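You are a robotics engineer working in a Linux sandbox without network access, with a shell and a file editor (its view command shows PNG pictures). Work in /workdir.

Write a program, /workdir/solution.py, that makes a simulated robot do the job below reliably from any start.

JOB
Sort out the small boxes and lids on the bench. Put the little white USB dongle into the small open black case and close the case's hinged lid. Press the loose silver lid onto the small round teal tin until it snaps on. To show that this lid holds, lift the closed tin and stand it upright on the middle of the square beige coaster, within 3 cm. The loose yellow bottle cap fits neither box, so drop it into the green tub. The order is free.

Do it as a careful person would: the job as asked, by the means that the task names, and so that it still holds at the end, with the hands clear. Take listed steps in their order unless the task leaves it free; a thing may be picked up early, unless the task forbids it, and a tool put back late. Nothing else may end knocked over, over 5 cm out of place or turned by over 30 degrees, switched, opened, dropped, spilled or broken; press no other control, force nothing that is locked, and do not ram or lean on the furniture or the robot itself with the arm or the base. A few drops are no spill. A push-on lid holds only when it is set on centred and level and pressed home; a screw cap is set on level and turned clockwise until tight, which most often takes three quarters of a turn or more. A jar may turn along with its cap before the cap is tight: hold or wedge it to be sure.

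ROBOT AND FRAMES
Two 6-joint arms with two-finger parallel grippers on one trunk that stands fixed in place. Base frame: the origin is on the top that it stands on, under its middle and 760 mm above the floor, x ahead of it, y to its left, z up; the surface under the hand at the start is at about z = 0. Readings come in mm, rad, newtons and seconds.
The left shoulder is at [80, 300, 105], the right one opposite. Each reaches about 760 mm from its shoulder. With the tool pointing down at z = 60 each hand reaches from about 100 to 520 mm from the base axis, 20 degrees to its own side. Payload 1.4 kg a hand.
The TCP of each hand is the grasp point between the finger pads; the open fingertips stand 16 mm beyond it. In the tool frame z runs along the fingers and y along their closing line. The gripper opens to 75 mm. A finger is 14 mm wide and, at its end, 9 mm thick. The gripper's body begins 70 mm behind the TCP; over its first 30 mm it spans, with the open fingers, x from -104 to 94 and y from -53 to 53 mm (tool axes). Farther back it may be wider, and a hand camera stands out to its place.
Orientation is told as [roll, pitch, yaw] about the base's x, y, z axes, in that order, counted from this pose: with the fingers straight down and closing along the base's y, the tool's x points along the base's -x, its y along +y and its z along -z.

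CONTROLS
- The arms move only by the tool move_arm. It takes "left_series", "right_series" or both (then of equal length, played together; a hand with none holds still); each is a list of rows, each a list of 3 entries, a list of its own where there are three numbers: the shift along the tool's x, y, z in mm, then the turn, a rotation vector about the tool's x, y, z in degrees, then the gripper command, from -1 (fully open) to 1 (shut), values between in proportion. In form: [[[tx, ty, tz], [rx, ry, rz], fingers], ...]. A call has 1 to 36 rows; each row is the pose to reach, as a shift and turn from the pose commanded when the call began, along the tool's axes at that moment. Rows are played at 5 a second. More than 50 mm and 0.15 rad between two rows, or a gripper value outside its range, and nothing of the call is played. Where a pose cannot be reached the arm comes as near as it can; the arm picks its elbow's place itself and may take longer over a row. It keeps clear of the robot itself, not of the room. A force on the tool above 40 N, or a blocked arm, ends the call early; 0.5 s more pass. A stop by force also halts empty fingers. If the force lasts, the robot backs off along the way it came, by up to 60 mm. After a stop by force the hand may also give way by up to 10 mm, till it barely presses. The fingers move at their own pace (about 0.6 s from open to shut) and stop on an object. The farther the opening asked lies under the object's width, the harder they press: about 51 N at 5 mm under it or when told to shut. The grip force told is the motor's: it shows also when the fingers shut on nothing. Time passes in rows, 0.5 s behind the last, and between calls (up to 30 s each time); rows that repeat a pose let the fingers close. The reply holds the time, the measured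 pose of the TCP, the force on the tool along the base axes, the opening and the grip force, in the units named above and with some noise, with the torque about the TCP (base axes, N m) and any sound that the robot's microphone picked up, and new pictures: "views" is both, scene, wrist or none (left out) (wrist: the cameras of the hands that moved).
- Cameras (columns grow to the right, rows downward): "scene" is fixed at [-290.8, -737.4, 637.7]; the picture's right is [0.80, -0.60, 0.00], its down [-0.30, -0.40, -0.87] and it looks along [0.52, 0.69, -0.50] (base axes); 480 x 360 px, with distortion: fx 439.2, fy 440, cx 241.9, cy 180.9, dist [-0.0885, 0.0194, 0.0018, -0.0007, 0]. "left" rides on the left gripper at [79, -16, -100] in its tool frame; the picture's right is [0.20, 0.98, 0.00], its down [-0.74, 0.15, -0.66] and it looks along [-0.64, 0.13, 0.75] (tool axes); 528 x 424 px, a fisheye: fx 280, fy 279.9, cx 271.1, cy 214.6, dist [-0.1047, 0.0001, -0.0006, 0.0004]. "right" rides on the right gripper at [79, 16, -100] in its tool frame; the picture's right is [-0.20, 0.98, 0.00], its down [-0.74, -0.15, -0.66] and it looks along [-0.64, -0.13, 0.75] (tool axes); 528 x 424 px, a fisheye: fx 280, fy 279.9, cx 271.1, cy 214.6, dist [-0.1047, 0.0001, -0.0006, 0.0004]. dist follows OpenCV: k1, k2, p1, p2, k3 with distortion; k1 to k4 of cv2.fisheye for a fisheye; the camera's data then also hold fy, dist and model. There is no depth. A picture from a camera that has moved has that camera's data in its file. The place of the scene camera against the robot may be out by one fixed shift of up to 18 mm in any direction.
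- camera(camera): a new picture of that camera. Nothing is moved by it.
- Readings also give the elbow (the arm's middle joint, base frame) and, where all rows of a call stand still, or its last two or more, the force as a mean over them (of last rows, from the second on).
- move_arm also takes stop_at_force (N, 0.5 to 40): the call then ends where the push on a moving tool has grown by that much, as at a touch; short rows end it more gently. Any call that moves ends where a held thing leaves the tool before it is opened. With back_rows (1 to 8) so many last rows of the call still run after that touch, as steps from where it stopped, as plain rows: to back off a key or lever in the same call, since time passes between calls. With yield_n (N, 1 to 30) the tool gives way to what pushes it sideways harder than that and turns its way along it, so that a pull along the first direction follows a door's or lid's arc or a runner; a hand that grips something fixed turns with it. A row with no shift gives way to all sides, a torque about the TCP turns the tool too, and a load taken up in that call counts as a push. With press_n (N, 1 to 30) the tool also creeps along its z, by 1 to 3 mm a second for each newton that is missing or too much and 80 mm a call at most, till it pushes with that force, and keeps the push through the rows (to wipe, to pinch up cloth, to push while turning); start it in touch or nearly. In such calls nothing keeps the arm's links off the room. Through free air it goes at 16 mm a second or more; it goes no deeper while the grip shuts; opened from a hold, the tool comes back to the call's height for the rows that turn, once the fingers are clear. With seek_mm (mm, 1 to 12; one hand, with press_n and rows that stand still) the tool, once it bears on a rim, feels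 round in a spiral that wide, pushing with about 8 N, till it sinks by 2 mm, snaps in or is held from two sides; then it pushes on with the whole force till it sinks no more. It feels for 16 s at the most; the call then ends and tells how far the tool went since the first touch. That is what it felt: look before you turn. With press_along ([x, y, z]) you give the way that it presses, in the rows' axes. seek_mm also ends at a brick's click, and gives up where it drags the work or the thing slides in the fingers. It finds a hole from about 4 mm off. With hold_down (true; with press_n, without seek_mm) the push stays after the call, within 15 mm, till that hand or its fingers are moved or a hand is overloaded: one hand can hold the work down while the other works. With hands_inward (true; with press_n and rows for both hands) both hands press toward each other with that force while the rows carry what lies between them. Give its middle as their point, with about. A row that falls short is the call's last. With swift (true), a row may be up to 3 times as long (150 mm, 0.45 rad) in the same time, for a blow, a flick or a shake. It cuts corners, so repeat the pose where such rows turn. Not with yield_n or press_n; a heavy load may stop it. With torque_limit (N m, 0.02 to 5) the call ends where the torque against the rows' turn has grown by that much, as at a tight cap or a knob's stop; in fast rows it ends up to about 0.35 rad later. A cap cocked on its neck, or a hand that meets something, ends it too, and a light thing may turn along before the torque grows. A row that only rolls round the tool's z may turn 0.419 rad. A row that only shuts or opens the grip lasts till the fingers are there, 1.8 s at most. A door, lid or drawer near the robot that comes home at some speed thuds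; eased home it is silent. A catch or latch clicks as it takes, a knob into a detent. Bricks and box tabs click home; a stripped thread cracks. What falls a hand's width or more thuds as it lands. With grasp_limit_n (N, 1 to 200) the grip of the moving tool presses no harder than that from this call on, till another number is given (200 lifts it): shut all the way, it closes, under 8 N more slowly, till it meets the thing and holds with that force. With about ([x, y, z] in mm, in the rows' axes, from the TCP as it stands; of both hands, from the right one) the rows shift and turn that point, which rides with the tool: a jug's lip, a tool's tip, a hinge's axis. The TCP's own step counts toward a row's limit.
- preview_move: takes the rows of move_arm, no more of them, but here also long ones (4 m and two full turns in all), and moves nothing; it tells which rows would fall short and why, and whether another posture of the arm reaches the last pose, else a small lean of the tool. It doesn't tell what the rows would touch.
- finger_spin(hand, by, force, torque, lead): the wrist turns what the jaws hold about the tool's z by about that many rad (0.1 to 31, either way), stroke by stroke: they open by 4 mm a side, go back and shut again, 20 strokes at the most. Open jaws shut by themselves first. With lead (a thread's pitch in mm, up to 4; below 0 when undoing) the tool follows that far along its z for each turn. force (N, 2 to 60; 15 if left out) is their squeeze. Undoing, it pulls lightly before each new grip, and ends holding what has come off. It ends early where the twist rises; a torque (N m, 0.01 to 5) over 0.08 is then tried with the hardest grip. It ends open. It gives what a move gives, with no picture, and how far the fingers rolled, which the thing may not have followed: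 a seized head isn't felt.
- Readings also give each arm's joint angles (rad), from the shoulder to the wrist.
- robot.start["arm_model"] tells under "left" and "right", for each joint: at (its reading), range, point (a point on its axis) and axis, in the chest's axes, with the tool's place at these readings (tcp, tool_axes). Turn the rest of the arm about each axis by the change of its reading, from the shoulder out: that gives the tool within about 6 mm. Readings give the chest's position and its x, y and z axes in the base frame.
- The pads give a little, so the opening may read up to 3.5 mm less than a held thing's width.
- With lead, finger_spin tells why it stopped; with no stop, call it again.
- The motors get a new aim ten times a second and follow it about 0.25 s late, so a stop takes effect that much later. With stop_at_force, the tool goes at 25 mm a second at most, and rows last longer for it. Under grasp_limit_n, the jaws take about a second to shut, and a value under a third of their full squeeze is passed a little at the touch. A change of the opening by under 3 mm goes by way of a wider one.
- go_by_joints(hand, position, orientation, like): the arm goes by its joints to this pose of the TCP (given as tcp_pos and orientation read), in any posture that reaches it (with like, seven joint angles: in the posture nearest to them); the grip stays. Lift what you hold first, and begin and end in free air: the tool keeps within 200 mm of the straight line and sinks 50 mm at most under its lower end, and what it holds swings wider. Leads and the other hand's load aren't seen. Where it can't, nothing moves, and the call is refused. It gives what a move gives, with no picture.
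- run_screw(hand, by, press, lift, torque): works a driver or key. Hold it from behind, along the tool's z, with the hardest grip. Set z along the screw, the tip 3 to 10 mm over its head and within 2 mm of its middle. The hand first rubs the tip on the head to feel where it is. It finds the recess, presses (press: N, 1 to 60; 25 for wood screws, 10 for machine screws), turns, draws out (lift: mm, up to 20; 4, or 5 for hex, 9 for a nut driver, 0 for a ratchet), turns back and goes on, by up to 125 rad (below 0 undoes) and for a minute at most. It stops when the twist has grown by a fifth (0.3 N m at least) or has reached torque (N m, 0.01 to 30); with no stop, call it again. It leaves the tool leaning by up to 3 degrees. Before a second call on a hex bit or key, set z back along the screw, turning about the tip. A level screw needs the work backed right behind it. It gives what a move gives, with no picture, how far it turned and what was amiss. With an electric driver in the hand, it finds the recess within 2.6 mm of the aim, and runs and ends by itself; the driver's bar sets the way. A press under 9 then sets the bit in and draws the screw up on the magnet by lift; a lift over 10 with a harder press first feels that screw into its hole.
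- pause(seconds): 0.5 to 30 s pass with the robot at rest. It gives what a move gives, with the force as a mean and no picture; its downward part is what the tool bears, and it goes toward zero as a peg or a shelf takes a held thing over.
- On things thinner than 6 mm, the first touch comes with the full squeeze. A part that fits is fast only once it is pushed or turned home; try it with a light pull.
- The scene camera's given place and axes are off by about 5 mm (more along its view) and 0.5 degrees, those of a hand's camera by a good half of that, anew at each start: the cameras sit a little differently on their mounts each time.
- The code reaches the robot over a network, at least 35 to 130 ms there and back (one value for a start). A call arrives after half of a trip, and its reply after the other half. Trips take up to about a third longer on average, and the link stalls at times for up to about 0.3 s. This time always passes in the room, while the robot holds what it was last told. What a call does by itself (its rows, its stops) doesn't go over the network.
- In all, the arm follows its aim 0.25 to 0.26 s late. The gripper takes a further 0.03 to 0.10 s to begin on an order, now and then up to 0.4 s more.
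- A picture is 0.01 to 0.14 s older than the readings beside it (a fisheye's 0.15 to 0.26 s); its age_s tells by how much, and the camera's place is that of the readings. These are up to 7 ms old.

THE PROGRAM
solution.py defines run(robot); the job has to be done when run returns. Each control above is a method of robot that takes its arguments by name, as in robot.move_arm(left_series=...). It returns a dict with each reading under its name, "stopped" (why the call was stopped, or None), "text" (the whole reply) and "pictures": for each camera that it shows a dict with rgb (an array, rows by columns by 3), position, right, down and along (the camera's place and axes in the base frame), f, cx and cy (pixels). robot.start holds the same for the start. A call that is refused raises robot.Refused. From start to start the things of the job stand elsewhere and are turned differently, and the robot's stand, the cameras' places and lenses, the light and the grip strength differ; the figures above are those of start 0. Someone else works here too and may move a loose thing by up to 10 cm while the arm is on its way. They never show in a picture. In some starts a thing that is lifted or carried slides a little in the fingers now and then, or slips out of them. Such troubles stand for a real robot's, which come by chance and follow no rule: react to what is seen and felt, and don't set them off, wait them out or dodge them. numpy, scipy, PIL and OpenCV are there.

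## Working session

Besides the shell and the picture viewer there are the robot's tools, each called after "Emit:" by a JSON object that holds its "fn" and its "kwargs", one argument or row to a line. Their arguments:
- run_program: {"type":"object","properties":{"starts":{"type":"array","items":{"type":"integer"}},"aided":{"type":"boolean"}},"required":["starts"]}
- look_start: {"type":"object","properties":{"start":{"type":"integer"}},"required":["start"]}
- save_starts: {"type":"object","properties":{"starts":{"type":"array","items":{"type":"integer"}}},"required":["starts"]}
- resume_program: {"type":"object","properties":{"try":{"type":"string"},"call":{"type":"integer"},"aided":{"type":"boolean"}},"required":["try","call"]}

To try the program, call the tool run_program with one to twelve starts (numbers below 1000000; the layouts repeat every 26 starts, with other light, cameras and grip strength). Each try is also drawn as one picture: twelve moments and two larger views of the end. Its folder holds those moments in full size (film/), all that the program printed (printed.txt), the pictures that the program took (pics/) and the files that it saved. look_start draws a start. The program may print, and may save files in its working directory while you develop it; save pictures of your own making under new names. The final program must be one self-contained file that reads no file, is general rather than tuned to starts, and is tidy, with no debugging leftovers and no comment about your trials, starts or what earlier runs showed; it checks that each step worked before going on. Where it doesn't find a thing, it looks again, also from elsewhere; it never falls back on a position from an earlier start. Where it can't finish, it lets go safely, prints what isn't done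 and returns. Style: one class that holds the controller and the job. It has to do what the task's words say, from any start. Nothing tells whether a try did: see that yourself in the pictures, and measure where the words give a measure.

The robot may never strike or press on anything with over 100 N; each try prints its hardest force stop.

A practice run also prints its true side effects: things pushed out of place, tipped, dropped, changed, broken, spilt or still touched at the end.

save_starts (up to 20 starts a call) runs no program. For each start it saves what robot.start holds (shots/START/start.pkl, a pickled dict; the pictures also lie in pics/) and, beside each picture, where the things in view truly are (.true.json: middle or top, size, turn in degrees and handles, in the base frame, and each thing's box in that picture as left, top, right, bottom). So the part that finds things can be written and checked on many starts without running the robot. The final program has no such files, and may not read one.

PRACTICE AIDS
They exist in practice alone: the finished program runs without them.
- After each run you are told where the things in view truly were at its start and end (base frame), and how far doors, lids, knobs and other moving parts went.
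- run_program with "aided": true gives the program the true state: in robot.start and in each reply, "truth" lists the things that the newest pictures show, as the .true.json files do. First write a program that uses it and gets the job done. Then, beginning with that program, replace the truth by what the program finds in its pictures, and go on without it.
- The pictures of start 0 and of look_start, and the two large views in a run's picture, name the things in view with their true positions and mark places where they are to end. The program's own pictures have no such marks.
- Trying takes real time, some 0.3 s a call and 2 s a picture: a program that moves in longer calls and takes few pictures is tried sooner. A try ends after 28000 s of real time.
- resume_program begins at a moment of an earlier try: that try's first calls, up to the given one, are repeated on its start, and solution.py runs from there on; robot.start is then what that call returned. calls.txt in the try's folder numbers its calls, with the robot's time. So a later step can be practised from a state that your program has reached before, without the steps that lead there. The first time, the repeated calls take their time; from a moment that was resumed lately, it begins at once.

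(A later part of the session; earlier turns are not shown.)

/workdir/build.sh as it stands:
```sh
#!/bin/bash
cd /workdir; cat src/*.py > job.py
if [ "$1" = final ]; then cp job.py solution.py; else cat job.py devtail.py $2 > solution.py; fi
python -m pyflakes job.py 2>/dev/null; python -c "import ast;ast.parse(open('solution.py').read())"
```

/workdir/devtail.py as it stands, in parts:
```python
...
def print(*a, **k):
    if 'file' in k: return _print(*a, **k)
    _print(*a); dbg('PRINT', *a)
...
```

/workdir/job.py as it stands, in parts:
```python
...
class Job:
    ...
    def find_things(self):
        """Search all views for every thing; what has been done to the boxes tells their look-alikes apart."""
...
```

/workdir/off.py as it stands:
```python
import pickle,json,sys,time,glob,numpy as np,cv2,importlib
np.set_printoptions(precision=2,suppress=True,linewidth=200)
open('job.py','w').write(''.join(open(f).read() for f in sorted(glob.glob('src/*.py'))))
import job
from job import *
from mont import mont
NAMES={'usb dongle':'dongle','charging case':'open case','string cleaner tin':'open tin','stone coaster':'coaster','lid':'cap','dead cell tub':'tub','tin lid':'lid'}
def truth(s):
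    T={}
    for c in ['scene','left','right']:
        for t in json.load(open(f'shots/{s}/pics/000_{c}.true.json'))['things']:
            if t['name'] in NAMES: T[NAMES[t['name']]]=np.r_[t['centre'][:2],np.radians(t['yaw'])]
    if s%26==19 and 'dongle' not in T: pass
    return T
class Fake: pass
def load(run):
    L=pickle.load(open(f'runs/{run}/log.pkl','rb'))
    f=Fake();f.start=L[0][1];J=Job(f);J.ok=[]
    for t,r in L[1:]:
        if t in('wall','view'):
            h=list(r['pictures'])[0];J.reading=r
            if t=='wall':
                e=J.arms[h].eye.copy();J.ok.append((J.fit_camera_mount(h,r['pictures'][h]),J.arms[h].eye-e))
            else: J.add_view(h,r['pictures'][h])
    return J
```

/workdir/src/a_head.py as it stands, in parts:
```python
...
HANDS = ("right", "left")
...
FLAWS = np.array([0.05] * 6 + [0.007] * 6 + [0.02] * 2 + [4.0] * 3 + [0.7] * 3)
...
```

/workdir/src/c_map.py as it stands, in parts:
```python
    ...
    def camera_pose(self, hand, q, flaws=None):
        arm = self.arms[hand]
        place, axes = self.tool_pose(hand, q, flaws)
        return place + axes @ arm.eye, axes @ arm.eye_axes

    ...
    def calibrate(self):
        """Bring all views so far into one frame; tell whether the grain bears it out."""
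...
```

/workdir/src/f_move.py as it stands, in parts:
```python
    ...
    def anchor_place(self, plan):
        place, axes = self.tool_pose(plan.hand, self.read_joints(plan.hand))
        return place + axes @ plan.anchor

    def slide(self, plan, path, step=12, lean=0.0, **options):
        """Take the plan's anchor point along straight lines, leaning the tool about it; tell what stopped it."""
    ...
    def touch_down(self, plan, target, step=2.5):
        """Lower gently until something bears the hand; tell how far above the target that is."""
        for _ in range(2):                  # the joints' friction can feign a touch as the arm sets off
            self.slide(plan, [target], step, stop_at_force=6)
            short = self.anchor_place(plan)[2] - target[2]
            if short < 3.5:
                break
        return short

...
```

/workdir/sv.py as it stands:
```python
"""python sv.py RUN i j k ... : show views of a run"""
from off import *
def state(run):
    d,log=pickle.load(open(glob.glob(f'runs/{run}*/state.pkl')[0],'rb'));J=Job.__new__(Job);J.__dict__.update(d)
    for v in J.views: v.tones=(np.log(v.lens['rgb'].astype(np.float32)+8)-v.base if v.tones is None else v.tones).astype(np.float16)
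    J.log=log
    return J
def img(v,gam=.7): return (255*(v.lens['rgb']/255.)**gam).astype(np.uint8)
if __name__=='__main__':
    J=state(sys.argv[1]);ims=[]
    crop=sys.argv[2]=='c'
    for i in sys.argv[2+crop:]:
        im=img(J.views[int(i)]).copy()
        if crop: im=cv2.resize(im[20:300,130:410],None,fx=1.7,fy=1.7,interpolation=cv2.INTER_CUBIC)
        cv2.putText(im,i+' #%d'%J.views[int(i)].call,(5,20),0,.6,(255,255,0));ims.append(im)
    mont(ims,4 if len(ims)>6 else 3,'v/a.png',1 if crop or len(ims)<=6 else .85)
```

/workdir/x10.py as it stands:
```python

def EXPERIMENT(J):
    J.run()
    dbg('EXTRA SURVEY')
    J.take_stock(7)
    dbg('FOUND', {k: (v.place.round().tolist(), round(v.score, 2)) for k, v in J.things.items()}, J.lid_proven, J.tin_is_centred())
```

```bash
cd /workdir && cat > t28.py <<'E'
from sv import *
J=state('031_start90');L=J.views;J.views=L[:16];J.matches={}
for h in HANDS: J.arms[h].flaws=np.zeros(len(FLAWS))
for v in J.views: v.play=np.zeros(6);v.place,v.axes=J.camera_pose(v.hand,v.q)
t=time.time();print(J.calibrate(),[np.degrees(J.arms[h].flaws[:6]) for h in HANDS],time.time()-t)
J.dongle_stowed=J.lid_pressed=False;J.find_things()
for k,v in J.things.items(): print(k,v.place,round(np.degrees(v.yaw)),round(v.score,2))
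print(time.time()-t)
E
python t28.py; grep -m10 "calibrate\|16v" runs/031_start90/debug.txt; python brief.py 031 2>&1 | cut -c1-520
```

```text
True [array([-0.88, -0.34,  0.3 ,  1.97, -0.05,  0.96]), array([ 1.52, -0.27,  0.11, -0.7 ,  1.55,  0.54])] 11.42799973487854
coaster [ 370.3 -115.9    0. ] 32 0.98
tub [ 320. -423.    0.] -15 0.92
open case [340.3 139.5   0. ] 145 0.77
open tin [  97.5 -118.     0. ] 0 0.77
lid [ 338.8 -232.9    0. ] 0 0.98
cap [ 237.1 -310.5    0. ] 0 0.95
dongle [177.5  -5.2   0. ] 16 0.82
31.87294912338257
      * calibrate True [array([-0.9, -0.4,  0.3,  2. , -0.1,  1. ]), array([ 1.5, -0.3,  0.1, -0.7,  1.6,  0.5])] 107.7s
      * search coaster 16v () -> [ 370.3 -115.9    0. ] yaw 32 score 0.98 22.3s
      * search tub 16v () -> [ 320. -423.    0.] yaw -15 score 0.92 22.8s
      * search open case 16v () -> [340.3 139.5   0. ] yaw 145 score 0.77 47.7s
      * search shut case 16v () -> [341.4 141.4   0. ] yaw 54 score 0.45 14.5s
      * search open tin 16v () -> [  97.5 -118.     0. ] yaw 0 score 0.77 6.9s
      * search closed tin 16v () -> [  98.  -120.4    0. ] yaw 0 score 0.76 6.2s
      * search lid 16v () -> [ 338.4 -232.9    0. ] yaw 0 score 0.98 5.7s
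      * search cap 16v () -> [ 237.1 -310.5    0. ] yaw 0 score 0.95 3.3s
      * search dongle 16v () -> [177.5  -5.2   0. ] yaw 16 score 0.82 2.8s
031_start100 tub:r.80 F cap:r.94 tub:r.69 T0.8 tub:r.84 T WEAK36 case:l-12.85 F dongle:l-12.93 case:l-12.90 T-1.6 case:l-12.85 T case:l-12.84 T4.5 lid:r.98 (1.5,17.1,0.0) tin:r.94 T1.4 snap@117:press_till_snap/11N tin:r.98 (2.4,76.7,0.0) coaster:r.74 T3.0 tin:r.83
031_start112 tub:r.82 F cap:r.93 tub:r.71 T1.9 tub:r.81 T case:l-12.79 F dongle:l.85 case:l-12.86 T-0.1 case:l-12.83 T case:l-12.78 thud@94:touch_down T3.9 lid:r.97 (1.8,17.6,0.0) tin:r.94 T2.8 snap@124:press_till_snap/8N tin:l.98 (2.1,75.5,0.0) coaster:l.72 T2.1 tin:l.74
031_start115 WEAK32 tub:r.79 F cap:r.95 tub:r.69 T2.2 tub:r.78 T case:l-12.84 F dongle:l.83 case:l-12.84 T0.2 case:l-12.85 T case:l-12.81 thud@93:touch_down T4.4 lid:r.98
031_start90 tub:r.78 F cap:r.94 tub:r.69 T1.5 tub:r.79 T case:l-12.83 F dongle:l.91 case:l-12.85 T-0.2 case:l-12.83 T case:l.81 T3.4 lid:r.98 (2.1,18.1,0.0) tin:r.91 T1.3 snap@115:press_till_snap/11N tin:r.98 (2.3,75.9,0.0) coaster:r.72 T2.5 tin:r.82
031_start91 tub:r.82 F cap:r.92 tub:r.72 T1.3 tub:r.81 T case:l.76 F dongle:l.90 case:l.67 T-0.2 case:l.75 T case:l.79 T3.7 lid:r.98
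031_start92 tub:r.79 F cap:r.93 tub:r.68 T0.1 tub:r.76 T case:l.74 F dongle:l.91 case:l.74 T-0.3 case:l.78 T case:l.77 thud@87:touch_down T2.9 lid:r.98 (2.1,16.8,0.0) tin:r.92 T1.9 snap@114:press_till_snap/15N tin:l.97 (3.4,76.1,0.0) coaster:l.74 T1.3 tin:l.88
031_start93 WEAK19 tub:r.80 F cap:r.94 tub:r.68 T0.0 tub:r.72 T case:l.83 F dongle:l.92 case:l.85 T-0.2 case:l.83 T WEAK0 case:l-24.62 thud@90:touch_down T5.8 lid:r.98 (1.5,16.3,0.0) tin:r.89 T1.6 snap@118:press_till_snap/15N tin:r.98 (2.4,77.1,0.0) coaster:r.74 T1.6 tin:r.83
031_start94 tub:r.69 F cap:r.93 tub:r.62 T0.4 tub:r.74 T case:l.83 F dongle:l.92 case:l.68 T0.9 case:l.82 T WEAK23 case:l-24.77 thud@88:touch_down T5.5 lid:r.98 (1.3,17.,0.0) tin:r.93 T1.7 snap@117:press_till_snap/11N tin:r-12.97 (15.9,75.9,-12.0) coaster:r-12.74 T7.4 tin:l.87
031_start95 tub:r.79 F cap:r.94 tub:r.71 T-0.3 tub:r.80 T case:l.83 F dongle:l-12.71 case:l.80 T1.3 case:l.82 T case:l.88 thud@94:touch_down T4.5 lid:r.98 (2.,16.9,0.0) tin:r.94 T0.3 snap@125:press_till_snap/10N tin:r.98 (1.6,75.7,0.0) coaster:r.72 T2.7 tin:r.85
031_start96 tub:r.78 F cap:r.94 tub:r.69 T0.9 tub:r.76 T case:l.77 F dongle:l.85 case:l.73 T1.0 case:l.79 T case:l.73 T3.4 lid:r.97 (2.1,15.4,0.0) tin:r.91 T1.4 snap@116:press_till_snap/12N tin:l.97 (0.9,76.1,0.0) coaster:l.76 T2.1 tin:l.81
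031_start97 tub:r.73 F cap:r.93 tub:r.66 T-0.2 tub:r.76 T case:l.86 F dongle:l-12.93 case:l.83 T0.8 case:l.81 T case:l.68 thud@87:touch_down T4.3 lid:r.98 (2.1,16.8,0.0) tin:r.95 T1.5 snap@116:press_till_snap/10N tin:r.98 (2.3,76.,0.0) coaster:r.74 T2.9 tin:r.83
031_start99 tub:r.77 F cap:r.92 tub:r.66 T-0.2 tub:r.71 T case:l.74 F 
   !! Setback: the dongle was not found
   lid:r.98 (1.3,16.8,0.0) tin:r.93 T2.6 snap@122:press_till_snap/9N tin:r12.98 (-13.3,76.9,12.0) coaster:r12.62 T1.4 tin:r12.79 case:l.76 F dongle:l12.91 case:l.80 T-0.1 case:l.82 T case:l.80 thud@168:touch_down T4.0
```

```bash
cd /workdir && tail -42 runs/031_start94/debug.txt | cut -c1-190; python - <<'E'
import sys;sys.argv=['x']
from sv import *
J=state('031_start94');n=len(J.views);print(n,[(i,v.call,v.held and v.held.name) for i,v in enumerate(J.views)][-6:])
E
```

```text
116 t353 r press_till_snap<cap_tin n3  tcp [ 199.9 -106.8   86.8] z [ 0.3 -0.1] F [-1.6 -1.2  8.5] gap 47.3  
117 t355 r press_till_snap<cap_tin n3  tcp [ 199.7 -106.2   85.9] z [ 0.3 -0. ] F [ 1.8  2.3 10.4] gap 47.3  {'heard': 'snap'}
118 t356 r press_till_snap<cap_tin n3  tcp [ 199.4 -107.    87. ] z [0.3 0. ] F [-1.6 -2.7 -1.5] gap 47.3  
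119 t358 r set_fingers<cap_tin n6  tcp [ 199.5 -107.2   87. ] z [ 0.4 -0.1] F [ 0.1  0.3 -0.7] gap 63.0  
120 t360 r move<cap_tin n6  tcp [ 200.5 -106.2  117.2] z [ 0.4 -0.1] F [ 0.1  1.1 -1.1] gap 63.0  
121 t361 r travel<hover n5  tcp [ 197.6 -108.1  123.6] z [8.2 8.2] F [1.2 1.8 1.1] gap 63.0  
122 t363 r look<approach n2 {'views': 'wrist'} tcp [ 197.6 -108.1  123.6] z [8.2 8.2] F [1.1 1.  1.9] gap 63.0  
      * look view 29 matches 357 play [-0.07, 0.04, -0.0, 0.04, 0.05, -0.01] 6.7s
      * search closed tin 1v (8, 12) -> [ 199.1 -107.8    0. ] yaw 0 score 0.97 0.0s
      * approach closed tin: right yaw 45 tilt -12 merit 2.51 room 82.6 end [ 199.1 -107.8   67.5] 281.5s
123 t372 r move<pick_up n5  tcp [ 198.3 -108.2  110.5] z [8.3 8.3] F [-0.5 -0.6  0.1] gap 63.0  
124 t374 r move<settle n7  tcp [ 198.6 -107.7   78.6] z [8.4 8.4] F [ 0.1 -0.2  1.2] gap 63.0  
125 t377 r set_fingers<pick_up n6  tcp [ 199.1 -108.3   77.5] z [8.6 8.4] F [-2.4 -2.1  0.1] gap 47.2  
126 t379 r move<pick_up n7  tcp [ 199.3 -107.8  103.8] z [8.5 8.5] F [ 0.   0.6 -2.7] gap 47.2  
      * pick_up closed tin foot [15.9  0.  75.9] tilt -12.0 gap 47.2 300.3s
127 t381 r look<stand_tin n2 {'views': 'wrist'} tcp [ 199.6 -107.4  104.3] z [8.6 8.6] F [ 0.3 -0.9 -1.4] gap 47.2  
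      * measure_lid 0.00 foot [15.9  0.  75.9] tilt -12.0 1.5s
      * look view 30 matches 357 play [-0.02, 0.04, 0.07, 0.03, 0.1, -0.02] 7.9s
      * shows_tin 1.00 0.0s
128 t390 r travel<hover n13  tcp [229.4 112.4 117.9] z [ 6.3 10.3] F [0.2 3.7 0.8] gap 47.2  
129 t392 r look<approach n2 {'views': 'wrist'} tcp [229.4 112.4 117.9] z [ 6.3 10.3] F [2.2 3.5 0.9] gap 47.2  
      * measure_lid 0.00 foot [15.9  0.  75.9] tilt -12.0 1.5s
      * look view 31 matches 182 play [-0.08, 0.09, 0.04, -0.04, 0.05, -0.0] 7.4s
      * search coaster 1v (8, 12) -> [228.8 112.4   0. ] yaw 0 score 0.74 0.2s
      * approach coaster: right yaw 60 tilt -12 merit 2.48 room 60.0 end [228.8 112.4  11. ] 21.2s
130 t398 r move<stand_down n5  tcp [228.7 111.9  97.5] z [ 6.1 10. ] F [1.7 5.4 1.5] gap 47.2  
131 t400 r touch_down<stand_down n8 {'stop_at_force': 6} tcp [228.3 111.   95.7] z [ 6.1 10. ] F [1.6 5.  1.3] gap 47.2 stopped in row 2 (right hand): the force on the tool changed by as muc
132 t401 r touch_down<stand_down n7 {'stop_at_force': 6} tcp [229.  112.5  93.9] z [ 6.2 10.3] F [-0.9 -0.2 -1.9] gap 47.2 stopped in row 3 (right hand): the force on the tool changed by as 
      * touch_down 7.4 5.6s
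133 t404 r set_fingers<stand_down n6  tcp [229.3 112.8  95. ] z [ 6.3 10.4] F [-0.7 -2.1 -1.5] gap 63.0  
134 t406 r move<stand_down n7  tcp [229.2 114.  132.6] z [ 6.4 10.7] F [-1.9 -5.8 -2.9] gap 63.0  
135 t411 r travel<park n18  tcp [ 266.3 -375.   161.2] z [-0.  -0.3] F [ 2.5 -1.   1. ] gap 63.0  
136 t415 l travel<hover n13  tcp [248.6  92.5 133.6] z [-0.2 -0.2] F [-1.7  0.3  0.8] gap 50.2  
137 t417 l look<approach n2 {'views': 'wrist'} tcp [248.6  92.5 133.6] z [-0.2 -0.2] F [-0.5  0.9 -0.7] gap 50.2  
      * look view 32 matches 205 play [-0.04, -0.03, -0.0, -0.0, 0.0, -0.09] 5.0s
      * search coaster 1v (8, 12) -> [229.  114.1   0. ] yaw 0 score 0.82 0.1s
      * search closed tin 1v (8, 12) -> [236.2 110.4  11. ] yaw 0 score 0.87 0.0s
      * approach closed tin: left yaw -45 tilt 0 merit 2.82 room 24.2 end [236.2 110.4 116. ] 16.1s
      * search coaster 1v (8, 12) -> [228.5 114.4   0. ] yaw 0 score 0.81 0.4s
138 t422 r set_fingers<recover n6  tcp [ 266.4 -374.8  161.2] z [ 0.  -0.1] F [-1.3  0.5 -1.4] gap 74.8  
139 t428 l travel<park n13  tcp [267.6 374.9 159. ] z [0.2 0.1] F [ 3.  -0.8  1.6] gap 50.2  
140 t430 l set_fingers<recover n6  tcp [266.8 375.1 159.9] z [0.3 0.1] F [-1.7 -0.7 -1.2] gap 74.9  
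33 [(27, 103, 'lid'), (28, 105, 'lid'), (29, 122, None), (30, 127, 'closed tin'), (31, 129, 'closed tin'), (32, 137, None)]
```

```bash
cd /workdir && python - <<'E'
def sub(f,a,b):
    s=open(f).read();assert s.count(a)==1,(f,a,s.count(a));open(f,'w').write(s.replace(a,b))
sub('src/f_move.py','''        for _ in range(2):                  # the joints' friction can feign a touch as the arm sets off
            self.slide(plan, [target], step, stop_at_force=6)
            short = self.anchor_place(plan)[2] - target[2]
            if short < 3.5:
                break
''','''        short = np.inf
        for _ in range(5):                  # the joints' friction can feign a touch as the arm sets off
            self.slide(plan, [target], step, stop_at_force=6)
            before, short = short, self.anchor_place(plan)[2] - target[2]
            if short < 3.5 or before - short < 0.8:
                break
''')
E
./build.sh dev x10.py
```

```text
(no output)
```

Emit:
{"fn": "run_program", "kwargs": {
  "starts": [91,115,94]
}}

```text
start 91: the program ran to its end; ended at 440 s after 173 calls; force stops 0; side effects: none; picture: runs/032_start91/film.png
truly, at the start (base frame, mm): usb dongle middle [157.0, 110.0, 4.0], turned 32.0 degrees; charging case middle [313.0, 160.0, 15.0], turned -34.0 degrees; charging case lid middle [335.0, 193.0, 58.0], turned to 100.0 degrees (shut 0.0, open 100.0); string cleaner tin middle [116.0, 27.0, 39.0], turned 131.0 degrees; stone coaster middle [360.0, -10.0, 6.0], turned 143.0 degrees; lid middle [250.0, -210.0, 7.0], turned 0.0 degrees; dead cell tub middle [323.0, -392.0, 35.0], turned -5.0 degrees; tin lid middle [350.0, -130.0, 6.0], turned 0.0 degrees; headphones middle [270.0, 530.0, 37.0],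 turned 80.0 degrees; pen pot middle [380.0, 690.0, 49.0], turned 0.0 degrees
truly, at the end (base frame, mm): charging case middle [313.0, 160.0, 15.0], turned -34.0 degrees; charging case lid middle [313.0, 160.0, 36.0], turned to -0.0 degrees (shut 0.0, open 100.0); string cleaner tin middle [358.0, -10.0, 50.0], turned 19.0 degrees; stone coaster middle [360.0, -10.0, 6.0], turned 143.0 degrees; lid middle [305.0, -358.0, 11.0], turned -19.0 degrees; dead cell tub middle [323.0, -392.0, 35.0], turned -5.0 degrees; headphones middle [270.0, 530.0, 37.0], turned 80.0 degrees; pen pot middle [380.0, 690.0, 49.0], turned 0.0 degrees; tin lid middle [358.0, -10.0, 87.0], turned -89.0 degrees
truly, parts that move: charging case lid turns from 0 (shut) to 100 (open) degrees: 100 at the start, -0 to 100 on the way, -0 at the end

start 115: the program ran to its end; ended at 439 s after 172 calls; force stops 0; side effects: none; picture: runs/032_start115/film.png
truly, at the start (base frame, mm): usb dongle middle [118.0, -33.0, 4.0], turned 17.0 degrees; charging case middle [359.0, 103.0, 15.0], turned -170.0 degrees; charging case lid middle [366.0, 64.0, 58.0], turned to 100.0 degrees (shut 0.0, open 100.0); string cleaner tin middle [169.0, -204.0, 39.0], turned 23.0 degrees; stone coaster middle [336.0, -88.0, 6.0], turned -71.0 degrees; lid middle [250.0, -310.0, 7.0], turned 0.0 degrees; dead cell tub middle [365.0, -486.0, 35.0], turned -84.0 degrees; tin lid middle [350.0, -230.0, 6.0], turned 0.0 degrees; headphones middle [270.0, 430.0, 37.0], turned 80.0 degrees; pen pot middle [380.0, 590.0, 49.0], turned 0.0 degrees; marker pen middle [50.0, 530.0, 9.0], turned 70.0 degrees
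truly, at the end (base frame, mm): charging case middle [359.0, 103.0, 15.0], turned -170.0 degrees; charging case lid middle [359.0, 103.0, 36.0], turned to -0.0 degrees (shut 0.0, open 100.0); string cleaner tin middle [335.0, -90.0, 50.0], turned 96.0 degrees; stone coaster middle [336.0, -88.0, 6.0], turned -71.0 degrees; lid middle [361.0, -487.0, 11.0], turned -74.0 degrees; dead cell tub middle [365.0, -486.0, 35.0], turned -84.0 degrees; headphones middle [270.0, 430.0, 37.0], turned 80.0 degrees; pen pot middle [380.0, 590.0, 49.0], turned 0.0 degrees; tin lid middle [335.0, -90.0, 87.0], turned -33.0 degrees; marker pen middle [50.0, 530.0, 9.0], turned 70.0 degrees; tumbler middle [150.0, 750.0, 46.0], turned 0.0 degrees
truly, parts that move: charging case lid turns from 0 (shut) to 100 (open) degrees: 100 at the start, -0 to 100 on the way, -0 at the end

start 94: the program ran to its end; ended at 457 s after 173 calls; force stops 0; side effects: none; picture: runs/032_start94/film.png
truly, at the start (base frame, mm): usb dongle middle [190.0, 32.0, 4.0], turned -103.0 degrees; charging case middle [426.0, 182.0, 15.0], turned -33.0 degrees; charging case lid middle [448.0, 215.0, 58.0], turned to 100.0 degrees (shut 0.0, open 100.0); string cleaner tin middle [200.0, -114.0, 39.0], turned 93.0 degrees; stone coaster middle [240.0, 112.0, 6.0], turned -91.0 degrees; lid middle [250.0, -210.0, 7.0], turned 0.0 degrees; dead cell tub middle [255.0, -317.0, 35.0], turned -126.0 degrees; tin lid middle [350.0, -130.0, 6.0], turned 0.0 degrees; headphones middle [270.0, 530.0, 37.0], turned 80.0 degrees; pen pot middle [380.0, 690.0, 49.0], turned 0.0 degrees
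truly, at the end (base frame, mm): charging case middle [426.0, 181.0, 15.0], turned -33.0 degrees; charging case lid middle [426.0, 181.0, 36.0], turned to -0.0 degrees (shut 0.0, open 100.0); string cleaner tin middle [239.0, 110.0, 50.0], turned 105.0 degrees; stone coaster middle [240.0, 112.0, 6.0], turned -91.0 degrees; lid middle [254.0, -319.0, 11.0], turned -60.0 degrees; dead cell tub middle [255.0, -317.0, 35.0], turned -126.0 degrees; headphones middle [270.0, 530.0, 37.0], turned 80.0 degrees; tin lid middle [239.0, 110.0, 87.0], turned -21.0 degrees; pen pot middle [380.0, 690.0, 49.0], turned 0.0 degrees; marker pen middle [50.0, 630.0, 9.0], turned 70.0 degrees
truly, parts that move: charging case lid turns from 0 (shut) to 100 (open) degrees: 100 at the start, -0 to 100 on the way, -0 at the end
```

```bash
cd /workdir; for r in runs/032_*; do echo $r; sed -n '/EXTRA SURVEY/,$p' $r/debug.txt | grep "search\|FOUND\|MAXRSS" | cut -c1-330; done; grep -A3 "touch_down<put_away" runs/032_start91/debug.txt | head -8 | cut -c1-220; python brief.py 032 | cut -c1-400
```

```text
runs/032_start115
      * search coaster 16v () -> [317.  -91.9   0. ] yaw 18 score 0.89 5.7s
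      * search tub 16v () -> [ 339.4 -490.2    0. ] yaw 5 score 0.96 5.0s
      * search open case 16v () -> [ 344.4 -565.1    0. ] yaw 5 score 0.51 8.9s
      * search shut case 16v () -> [342.5 101.7   0. ] yaw 10 score 0.69 2.4s
      * search open tin 16v () -> [318.4 -94.1   0. ] yaw 0 score 0.56 2.0s
      * search closed tin 16v () -> [317.  -93.4  11. ] yaw 0 score 0.85 1.7s
      * search lid 16v () -> [ 330.1 -495.8    0. ] yaw 0 score 0.39 3.6s
      * search cap 16v () -> [ 332.7 -494.7    0. ] yaw 0 score 0.07 3.1s
      * search dongle 16v () -> [ 457.3 -537.5    0. ] yaw 109 score 0.32 3.1s
FOUND {'coaster': ([317.0, -92.0, 0.0], 0.89), 'tub': ([339.0, -490.0, 0.0], 0.96), 'shut case': ([342.0, 102.0, 0.0], 0.69), 'closed tin': ([317.0, -93.0, 11.0], 0.85)} True True
MAXRSS 290
runs/032_start91
      * search coaster 16v () -> [360.9  -9.4   0. ] yaw -37 score 0.82 5.7s
      * search tub 16v () -> [ 322.8 -388.8    0. ] yaw -5 score 0.88 6.7s
      * search open case 16v () -> [ 170.9 -579.3    0. ] yaw -1 score 0.42 9.6s
      * search shut case 16v () -> [315.5 159.    0. ] yaw -35 score 0.72 5.7s
      * search open tin 16v () -> [370.4  -9.4   0. ] yaw 0 score 0.39 2.7s
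      * search closed tin 16v () -> [360.2  -9.   11. ] yaw 0 score 0.89 3.4s
      * search lid 16v () -> [364.7  -6.1  11. ] yaw 0 score 0.36 4.5s
      * search cap 16v () -> [ 306.8 -359.1    0. ] yaw 0 score 0.25 3.0s
      * search dongle 16v () -> [346.4 -40.3  11. ] yaw -37 score 0.34 4.7s
FOUND {'coaster': ([361.0, -9.0, 0.0], 0.82), 'tub': ([323.0, -389.0, 0.0], 0.88), 'shut case': ([315.0, 159.0, 0.0], 0.72), 'closed tin': ([360.0, -9.0, 11.0], 0.89)} True True
MAXRSS 290
runs/032_start94
      * search coaster 16v () -> [228.9 113.2   0. ] yaw -1 score 0.86 7.5s
      * search tub 16v () -> [ 247.3 -318.2    0. ] yaw -36 score 0.93 8.3s
      * search open case 16v () -> [222.1 490.5   0. ] yaw 110 score 0.40 6.4s
      * search shut case 16v () -> [414.8 183.3   0. ] yaw -33 score 0.85 4.4s
      * search open tin 16v () -> [228.1 112.5   0. ] yaw 0 score 0.44 1.6s
      * search closed tin 16v () -> [228.2 111.4  11. ] yaw 0 score 0.88 1.6s
      * search lid 16v () -> [226.6 114.3  11. ] yaw 0 score 0.33 1.5s
      * search cap 16v () -> [ 245.7 -318.     0. ] yaw 0 score 0.85 1.5s
      * search dongle 16v () -> [290.7 492.    0. ] yaw -164 score 0.35 2.8s
FOUND {'coaster': ([229.0, 113.0, 0.0], 0.86), 'tub': ([247.0, -318.0, 0.0], 0.93), 'shut case': ([415.0, 183.0, 0.0], 0.85), 'closed tin': ([228.0, 111.0, 11.0], 0.88), 'cap': ([246.0, -318.0, 0.0], 0.85)} True True
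MAXRSS 292
 57 t158 r touch_down<put_away n12 {'stop_at_force': 6} tcp [ 324.4 -391.4   77.3] z [ 0.1 -0.1] F [0.1 0.3 0.8] gap 29.9  
      * touch_down 0.6 2.5s
 58 t160 r set_fingers<put_away n6  tcp [ 324.5 -390.6   77.1] z [ 0.  -0.2] F [-0.3  0.6  1.4] gap 40.3  
 59 t162 r move<put_away n7  tcp [ 324.8 -390.4  114. ] z [ 0.1 -0.2] F [-0.2  0.1 -1.2] gap 40.3  
--
 78 t215 l touch_down<put_away n12 {'stop_at_force': 6} tcp [313.5 154.6  36.9] z [-0.   0.2] F [0.2 1.1 1.1] gap 12.6  
      * touch_down 0.0 2.2s
 79 t217 l set_fingers<put_away n6  tcp [313.6 154.6  36.6] z [-0.   0.2] F [-1.   1.   0.3] gap 21.6  
032_start115 WEAK34 tub:r.79 F cap:r.94 tub:r.71 T0.7 tub:r.77 T case:l-12.85 F dongle:l.86 case:l-12.84 T0.5 case:l-12.84 T case:l-12.77 thud@89:touch_down T4.7 lid:r.98 (1.6,16.8,0.0) tin:r.96 T0.9 snap@116:press_till_snap/11N tin:r.97 (1.3,76.,0.0) coaster:r.74 T2.3 tin:r-12.88
032_start91 tub:r.83 F cap:r.93 tub:r.69 T0.6 tub:r.81 T case:l.74 F dongle:l.92 case:l.66 T0.0 case:l.74 T case:l.77 thud@89:touch_down T4.0 lid:r.98 (2.,16.5,0.0) tin:r.92 T1.7 snap@117:press_till_snap/11N tin:r-12.98 (16.1,76.1,-12.0) coaster:r-12.76 T1.8 tin:r-24.93
032_start94 tub:r.69 F cap:r.92 tub:r.63 T0.4 tub:r.70 T case:l.83 F dongle:l.93 case:l.73 T1.2 case:l.81 T case:l12.87 thud@88:touch_down T5.4 lid:r.98 (1.7,17.4,0.0) tin:r.90 T1.6 snap@117:press_till_snap/9N tin:r-12.97 (15.3,76.3,-12.0) coaster:r-12.74 T3.1 tin:l.90
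```

View /workdir/runs/032_start91/film.png

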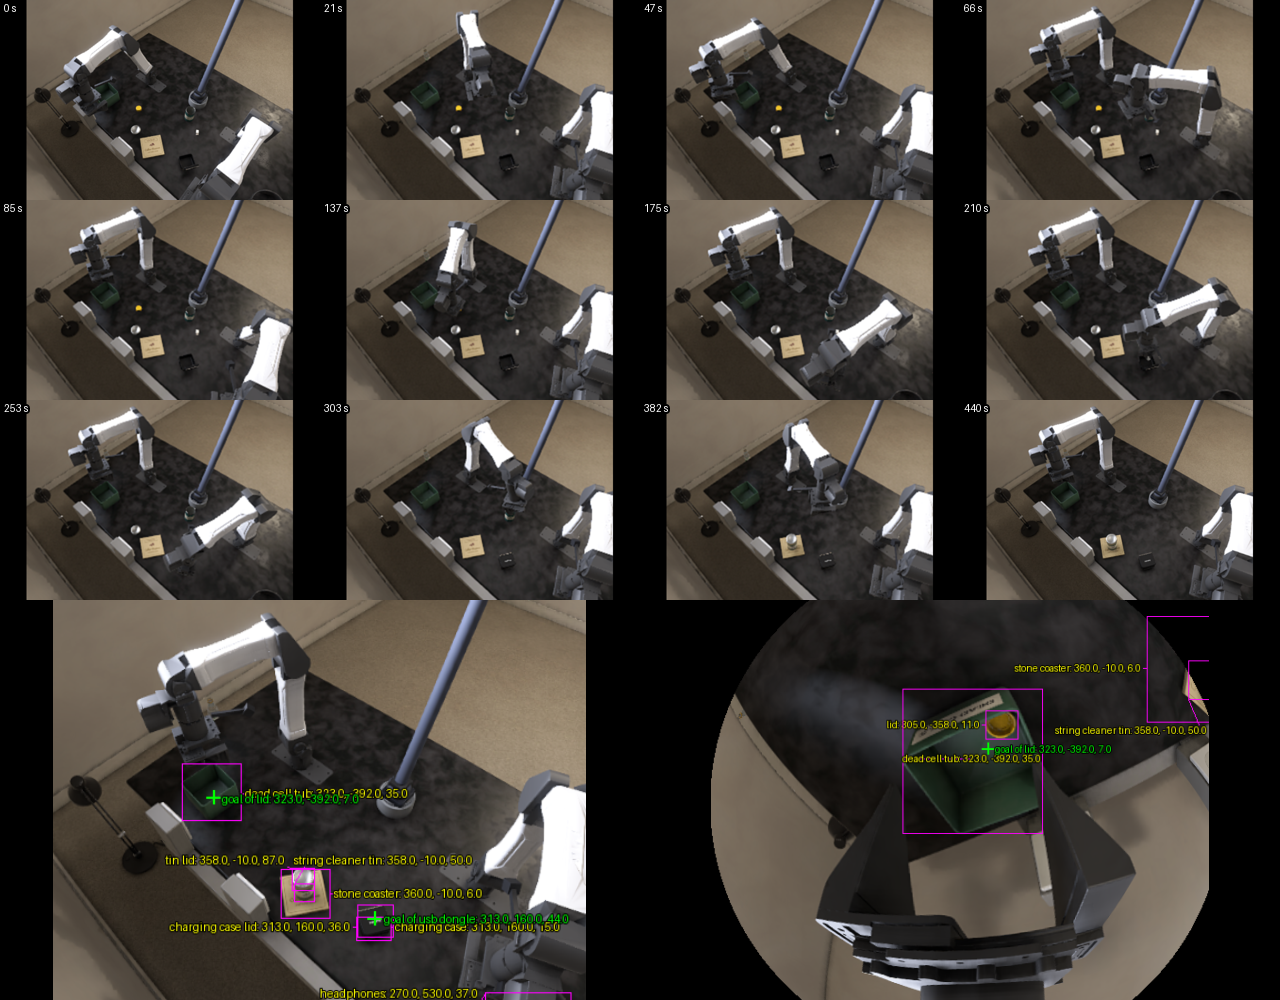

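```bash
cd /workdir && python - <<'E'
import re,ast,pickle,glob
s=open('job.py').read()
for i,l in enumerate(s.split('\n'),1):
    if len(l)>120: print(i,len(l),l.strip()[:70])
t=ast.parse(s)
names=[n.name for n in ast.walk(t) if isinstance(n,ast.FunctionDef)]+[x.id for n in t.body if isinstance(n,ast.Assign) for x in n.targets]
print('used once:',[n for n in names if len(re.findall(r'\b'+n+r'\b',s))<2])
print('no docstring:',[n.name for n in ast.walk(t) if isinstance(n,ast.FunctionDef) and not ast.get_docstring(n)])
seen=set()
for f in glob.glob('runs/03*/state.pkl')[:14]:
    for n,k,r in pickle.load(open(f,'rb'))[1]:
        if r.get('stopped'): seen.add(re.sub(r'\d+','N',r['stopped']))
for x in seen: print('-',x)
E
grep -h "row's line" -r runs/*/debug.txt runs/*/printed.txt | head -2 | cut -c1-600; grep -n '#' job.py | grep -v -- '-----' | cut -c1-170
```

```text
161 124 "shut case": shape((66, 58, 0, 40), {39.5: outline(65, 57, 7)}, (39.5,
301 124 points = FINGER_EDGES[:, None, 1:4] + (along + shift) * (FINGER_EDGES[
509 122 total += weight[..., None] * np.dstack([(xx - yy) / strength, 2 * xy /
728 124 blocks += [(thing.place + turn(UP * thing.yaw) @ (0, y, 0), thing.yaw,
781 125 return max(options, key=lambda plan: plan.merit + max(onward(plan.hand
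804 125 arc = HINGE + np.c_[0 * angles, 16 * np.sin(angles) - 42 * np.cos(angl
810 136 return self.choose([hand], path, held.width + LEEWAY, held.foot, tilts
used once: ['__init__']
no docstring: ['rotate', 'squared_up', 'norm', 'blur', 'sample', 'disc', 'at_height', 'run', '__init__', 'describe_arm', 'read_pose', 'read_joints', 'read_gap', 'camera_pose', 'grid', 'pixels_of', 'thing', 'mount_cameras', 'other', 'capping_plan', 'standing_plan', 'require_free', 'stay', 'photograph', 'set_fingers', 'aim_at', 'park', 'anchor_place', 'move', 'lies_in', 'close_case', 'cap_tin', 'see_to_cap', 'see_to_case', 'tin_is_centred', 'see_to_tin', 'run', 'edge_points', 'pixels', 'shifted', 'around', 'contrast', 'onto_coaster', 'misfit']
- stopped in row N (left hand): the force on the tool changed by as much as was asked; the commanded pose now lies on the row's line, as far along as the tool got
- stopped in row N (right hand): the force on the tool changed by as much as was asked; the commanded pose now lies on the row's line, as far along as the tool got
 69 t184 l slide<close_case<run n9 {'stop_at_force': 6} tcp [296.8 234.1  57.1] z [-0.1  0. ] F [-0.3 -0.8  2.1] gap 0.1 stopped in row 7 (left hand): the force on the tool changed by as much as was asked; the commanded pose now lies on the row's line, as far along as the tool got {"left joints allow a turn about the tool's z of": [2.094, -2.094], 'heard': 'thud', 'stopped in row 7 (left hand)': "the force on the tool changed by as much as was asked; the commanded pose now lies on the row's line, as far along as the tool got"}
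PRINT press stopped in row 7 (left hand): the force on the tool changed by as much as was asked; the commanded pose now lies on the row's line, as far along as the tool got [294.8 234.6  47.1]
19:JOINTS = [0, 1, 3, 4, 5, 6]                 # the entries of a joint reading that move
20:DOWN = np.diag([-1.0, 1.0, -1.0])           # tool axes at zero roll, pitch and yaw
22:OPEN = 75.0                                 # widest gap of the fingers
23:TIP = 16.0                                  # how far the fingertips stand beyond the TCP
25:# Spread of an arm's flaws: joint offsets, joint give per N m, lean and shift of the base,
26:# shift of the tool. PLAY is what the joints differ by from one stop to the next.
29:SOFTNESS = np.array([2.0, 2.1, 2.6, 30, 30, 30]) / 1000     # rad per N m by which a joint trails its aim
31:# Finger edges that the right camera sees: side, then two ends as x, y from the pad, z.
37:# Sections through a finger: z, least x, greatest x, thickness.
42:BENCH = (-60.0, 465.0, -660.0, 660.0)       # x and y range that is mapped
43:GRAIN = 1.5                                 # mm per pixel of a map
171:WALL = 3.0                                  # of the tub and the case
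172:HINGE = np.array([0.0, 29.0, 30.0])         # in the frame of the case
173:OPEN_LID = [(36, (66, 15, 0, 58)), (41, (66, 15, 0, 88))]             # its y and size, in two blocks
174:LID_SEAT = 70.0                             # height of the lid's lower edge on the closed tin
176:# What never moves, as x, y and size: the camera pole, the arms' feet and plates, the rail, its sockets, the wall.
182:# Postures as radius, heading, height, yaw, pitch and roll.
188:CRUISE = np.arange(40.0, 220.0, 12.0)       # heights at which a hand may cross the bench
190:TILTS = np.radians([0, 12, -12, -24, -36])  # about the closing line, so that the pads stay upright
191:PINCH = np.array([2.0, 0.0, TIP - 6])       # the point between the ends of the pads
192:LEEWAY = 15.0                               # by how much the fingers open wider than a thing
193:# Ways to pinch the dongle: degrees off square, width, shift along it, and loss of merit.
195:HOOK = np.radians(-18)                      # the slant at which the lid is hooked over the rim
196:# Its way from there: shift toward its low side, height, and what is left of the slant.
444:        sign = (480 / heights)[:, None] * (1, -1)      # a misfit in mm alone would pull the cameras down
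622:        spokes = np.r_[ring, ring[ring[:, 0] < -0.5]]       # the top edge, and the skirt's edge toward the camera
958:        for _ in range(5):                  # the joints' friction can feign a touch as the arm sets off
1006:            if attempt >= 2:                # plans of like merit may take turns without end
```

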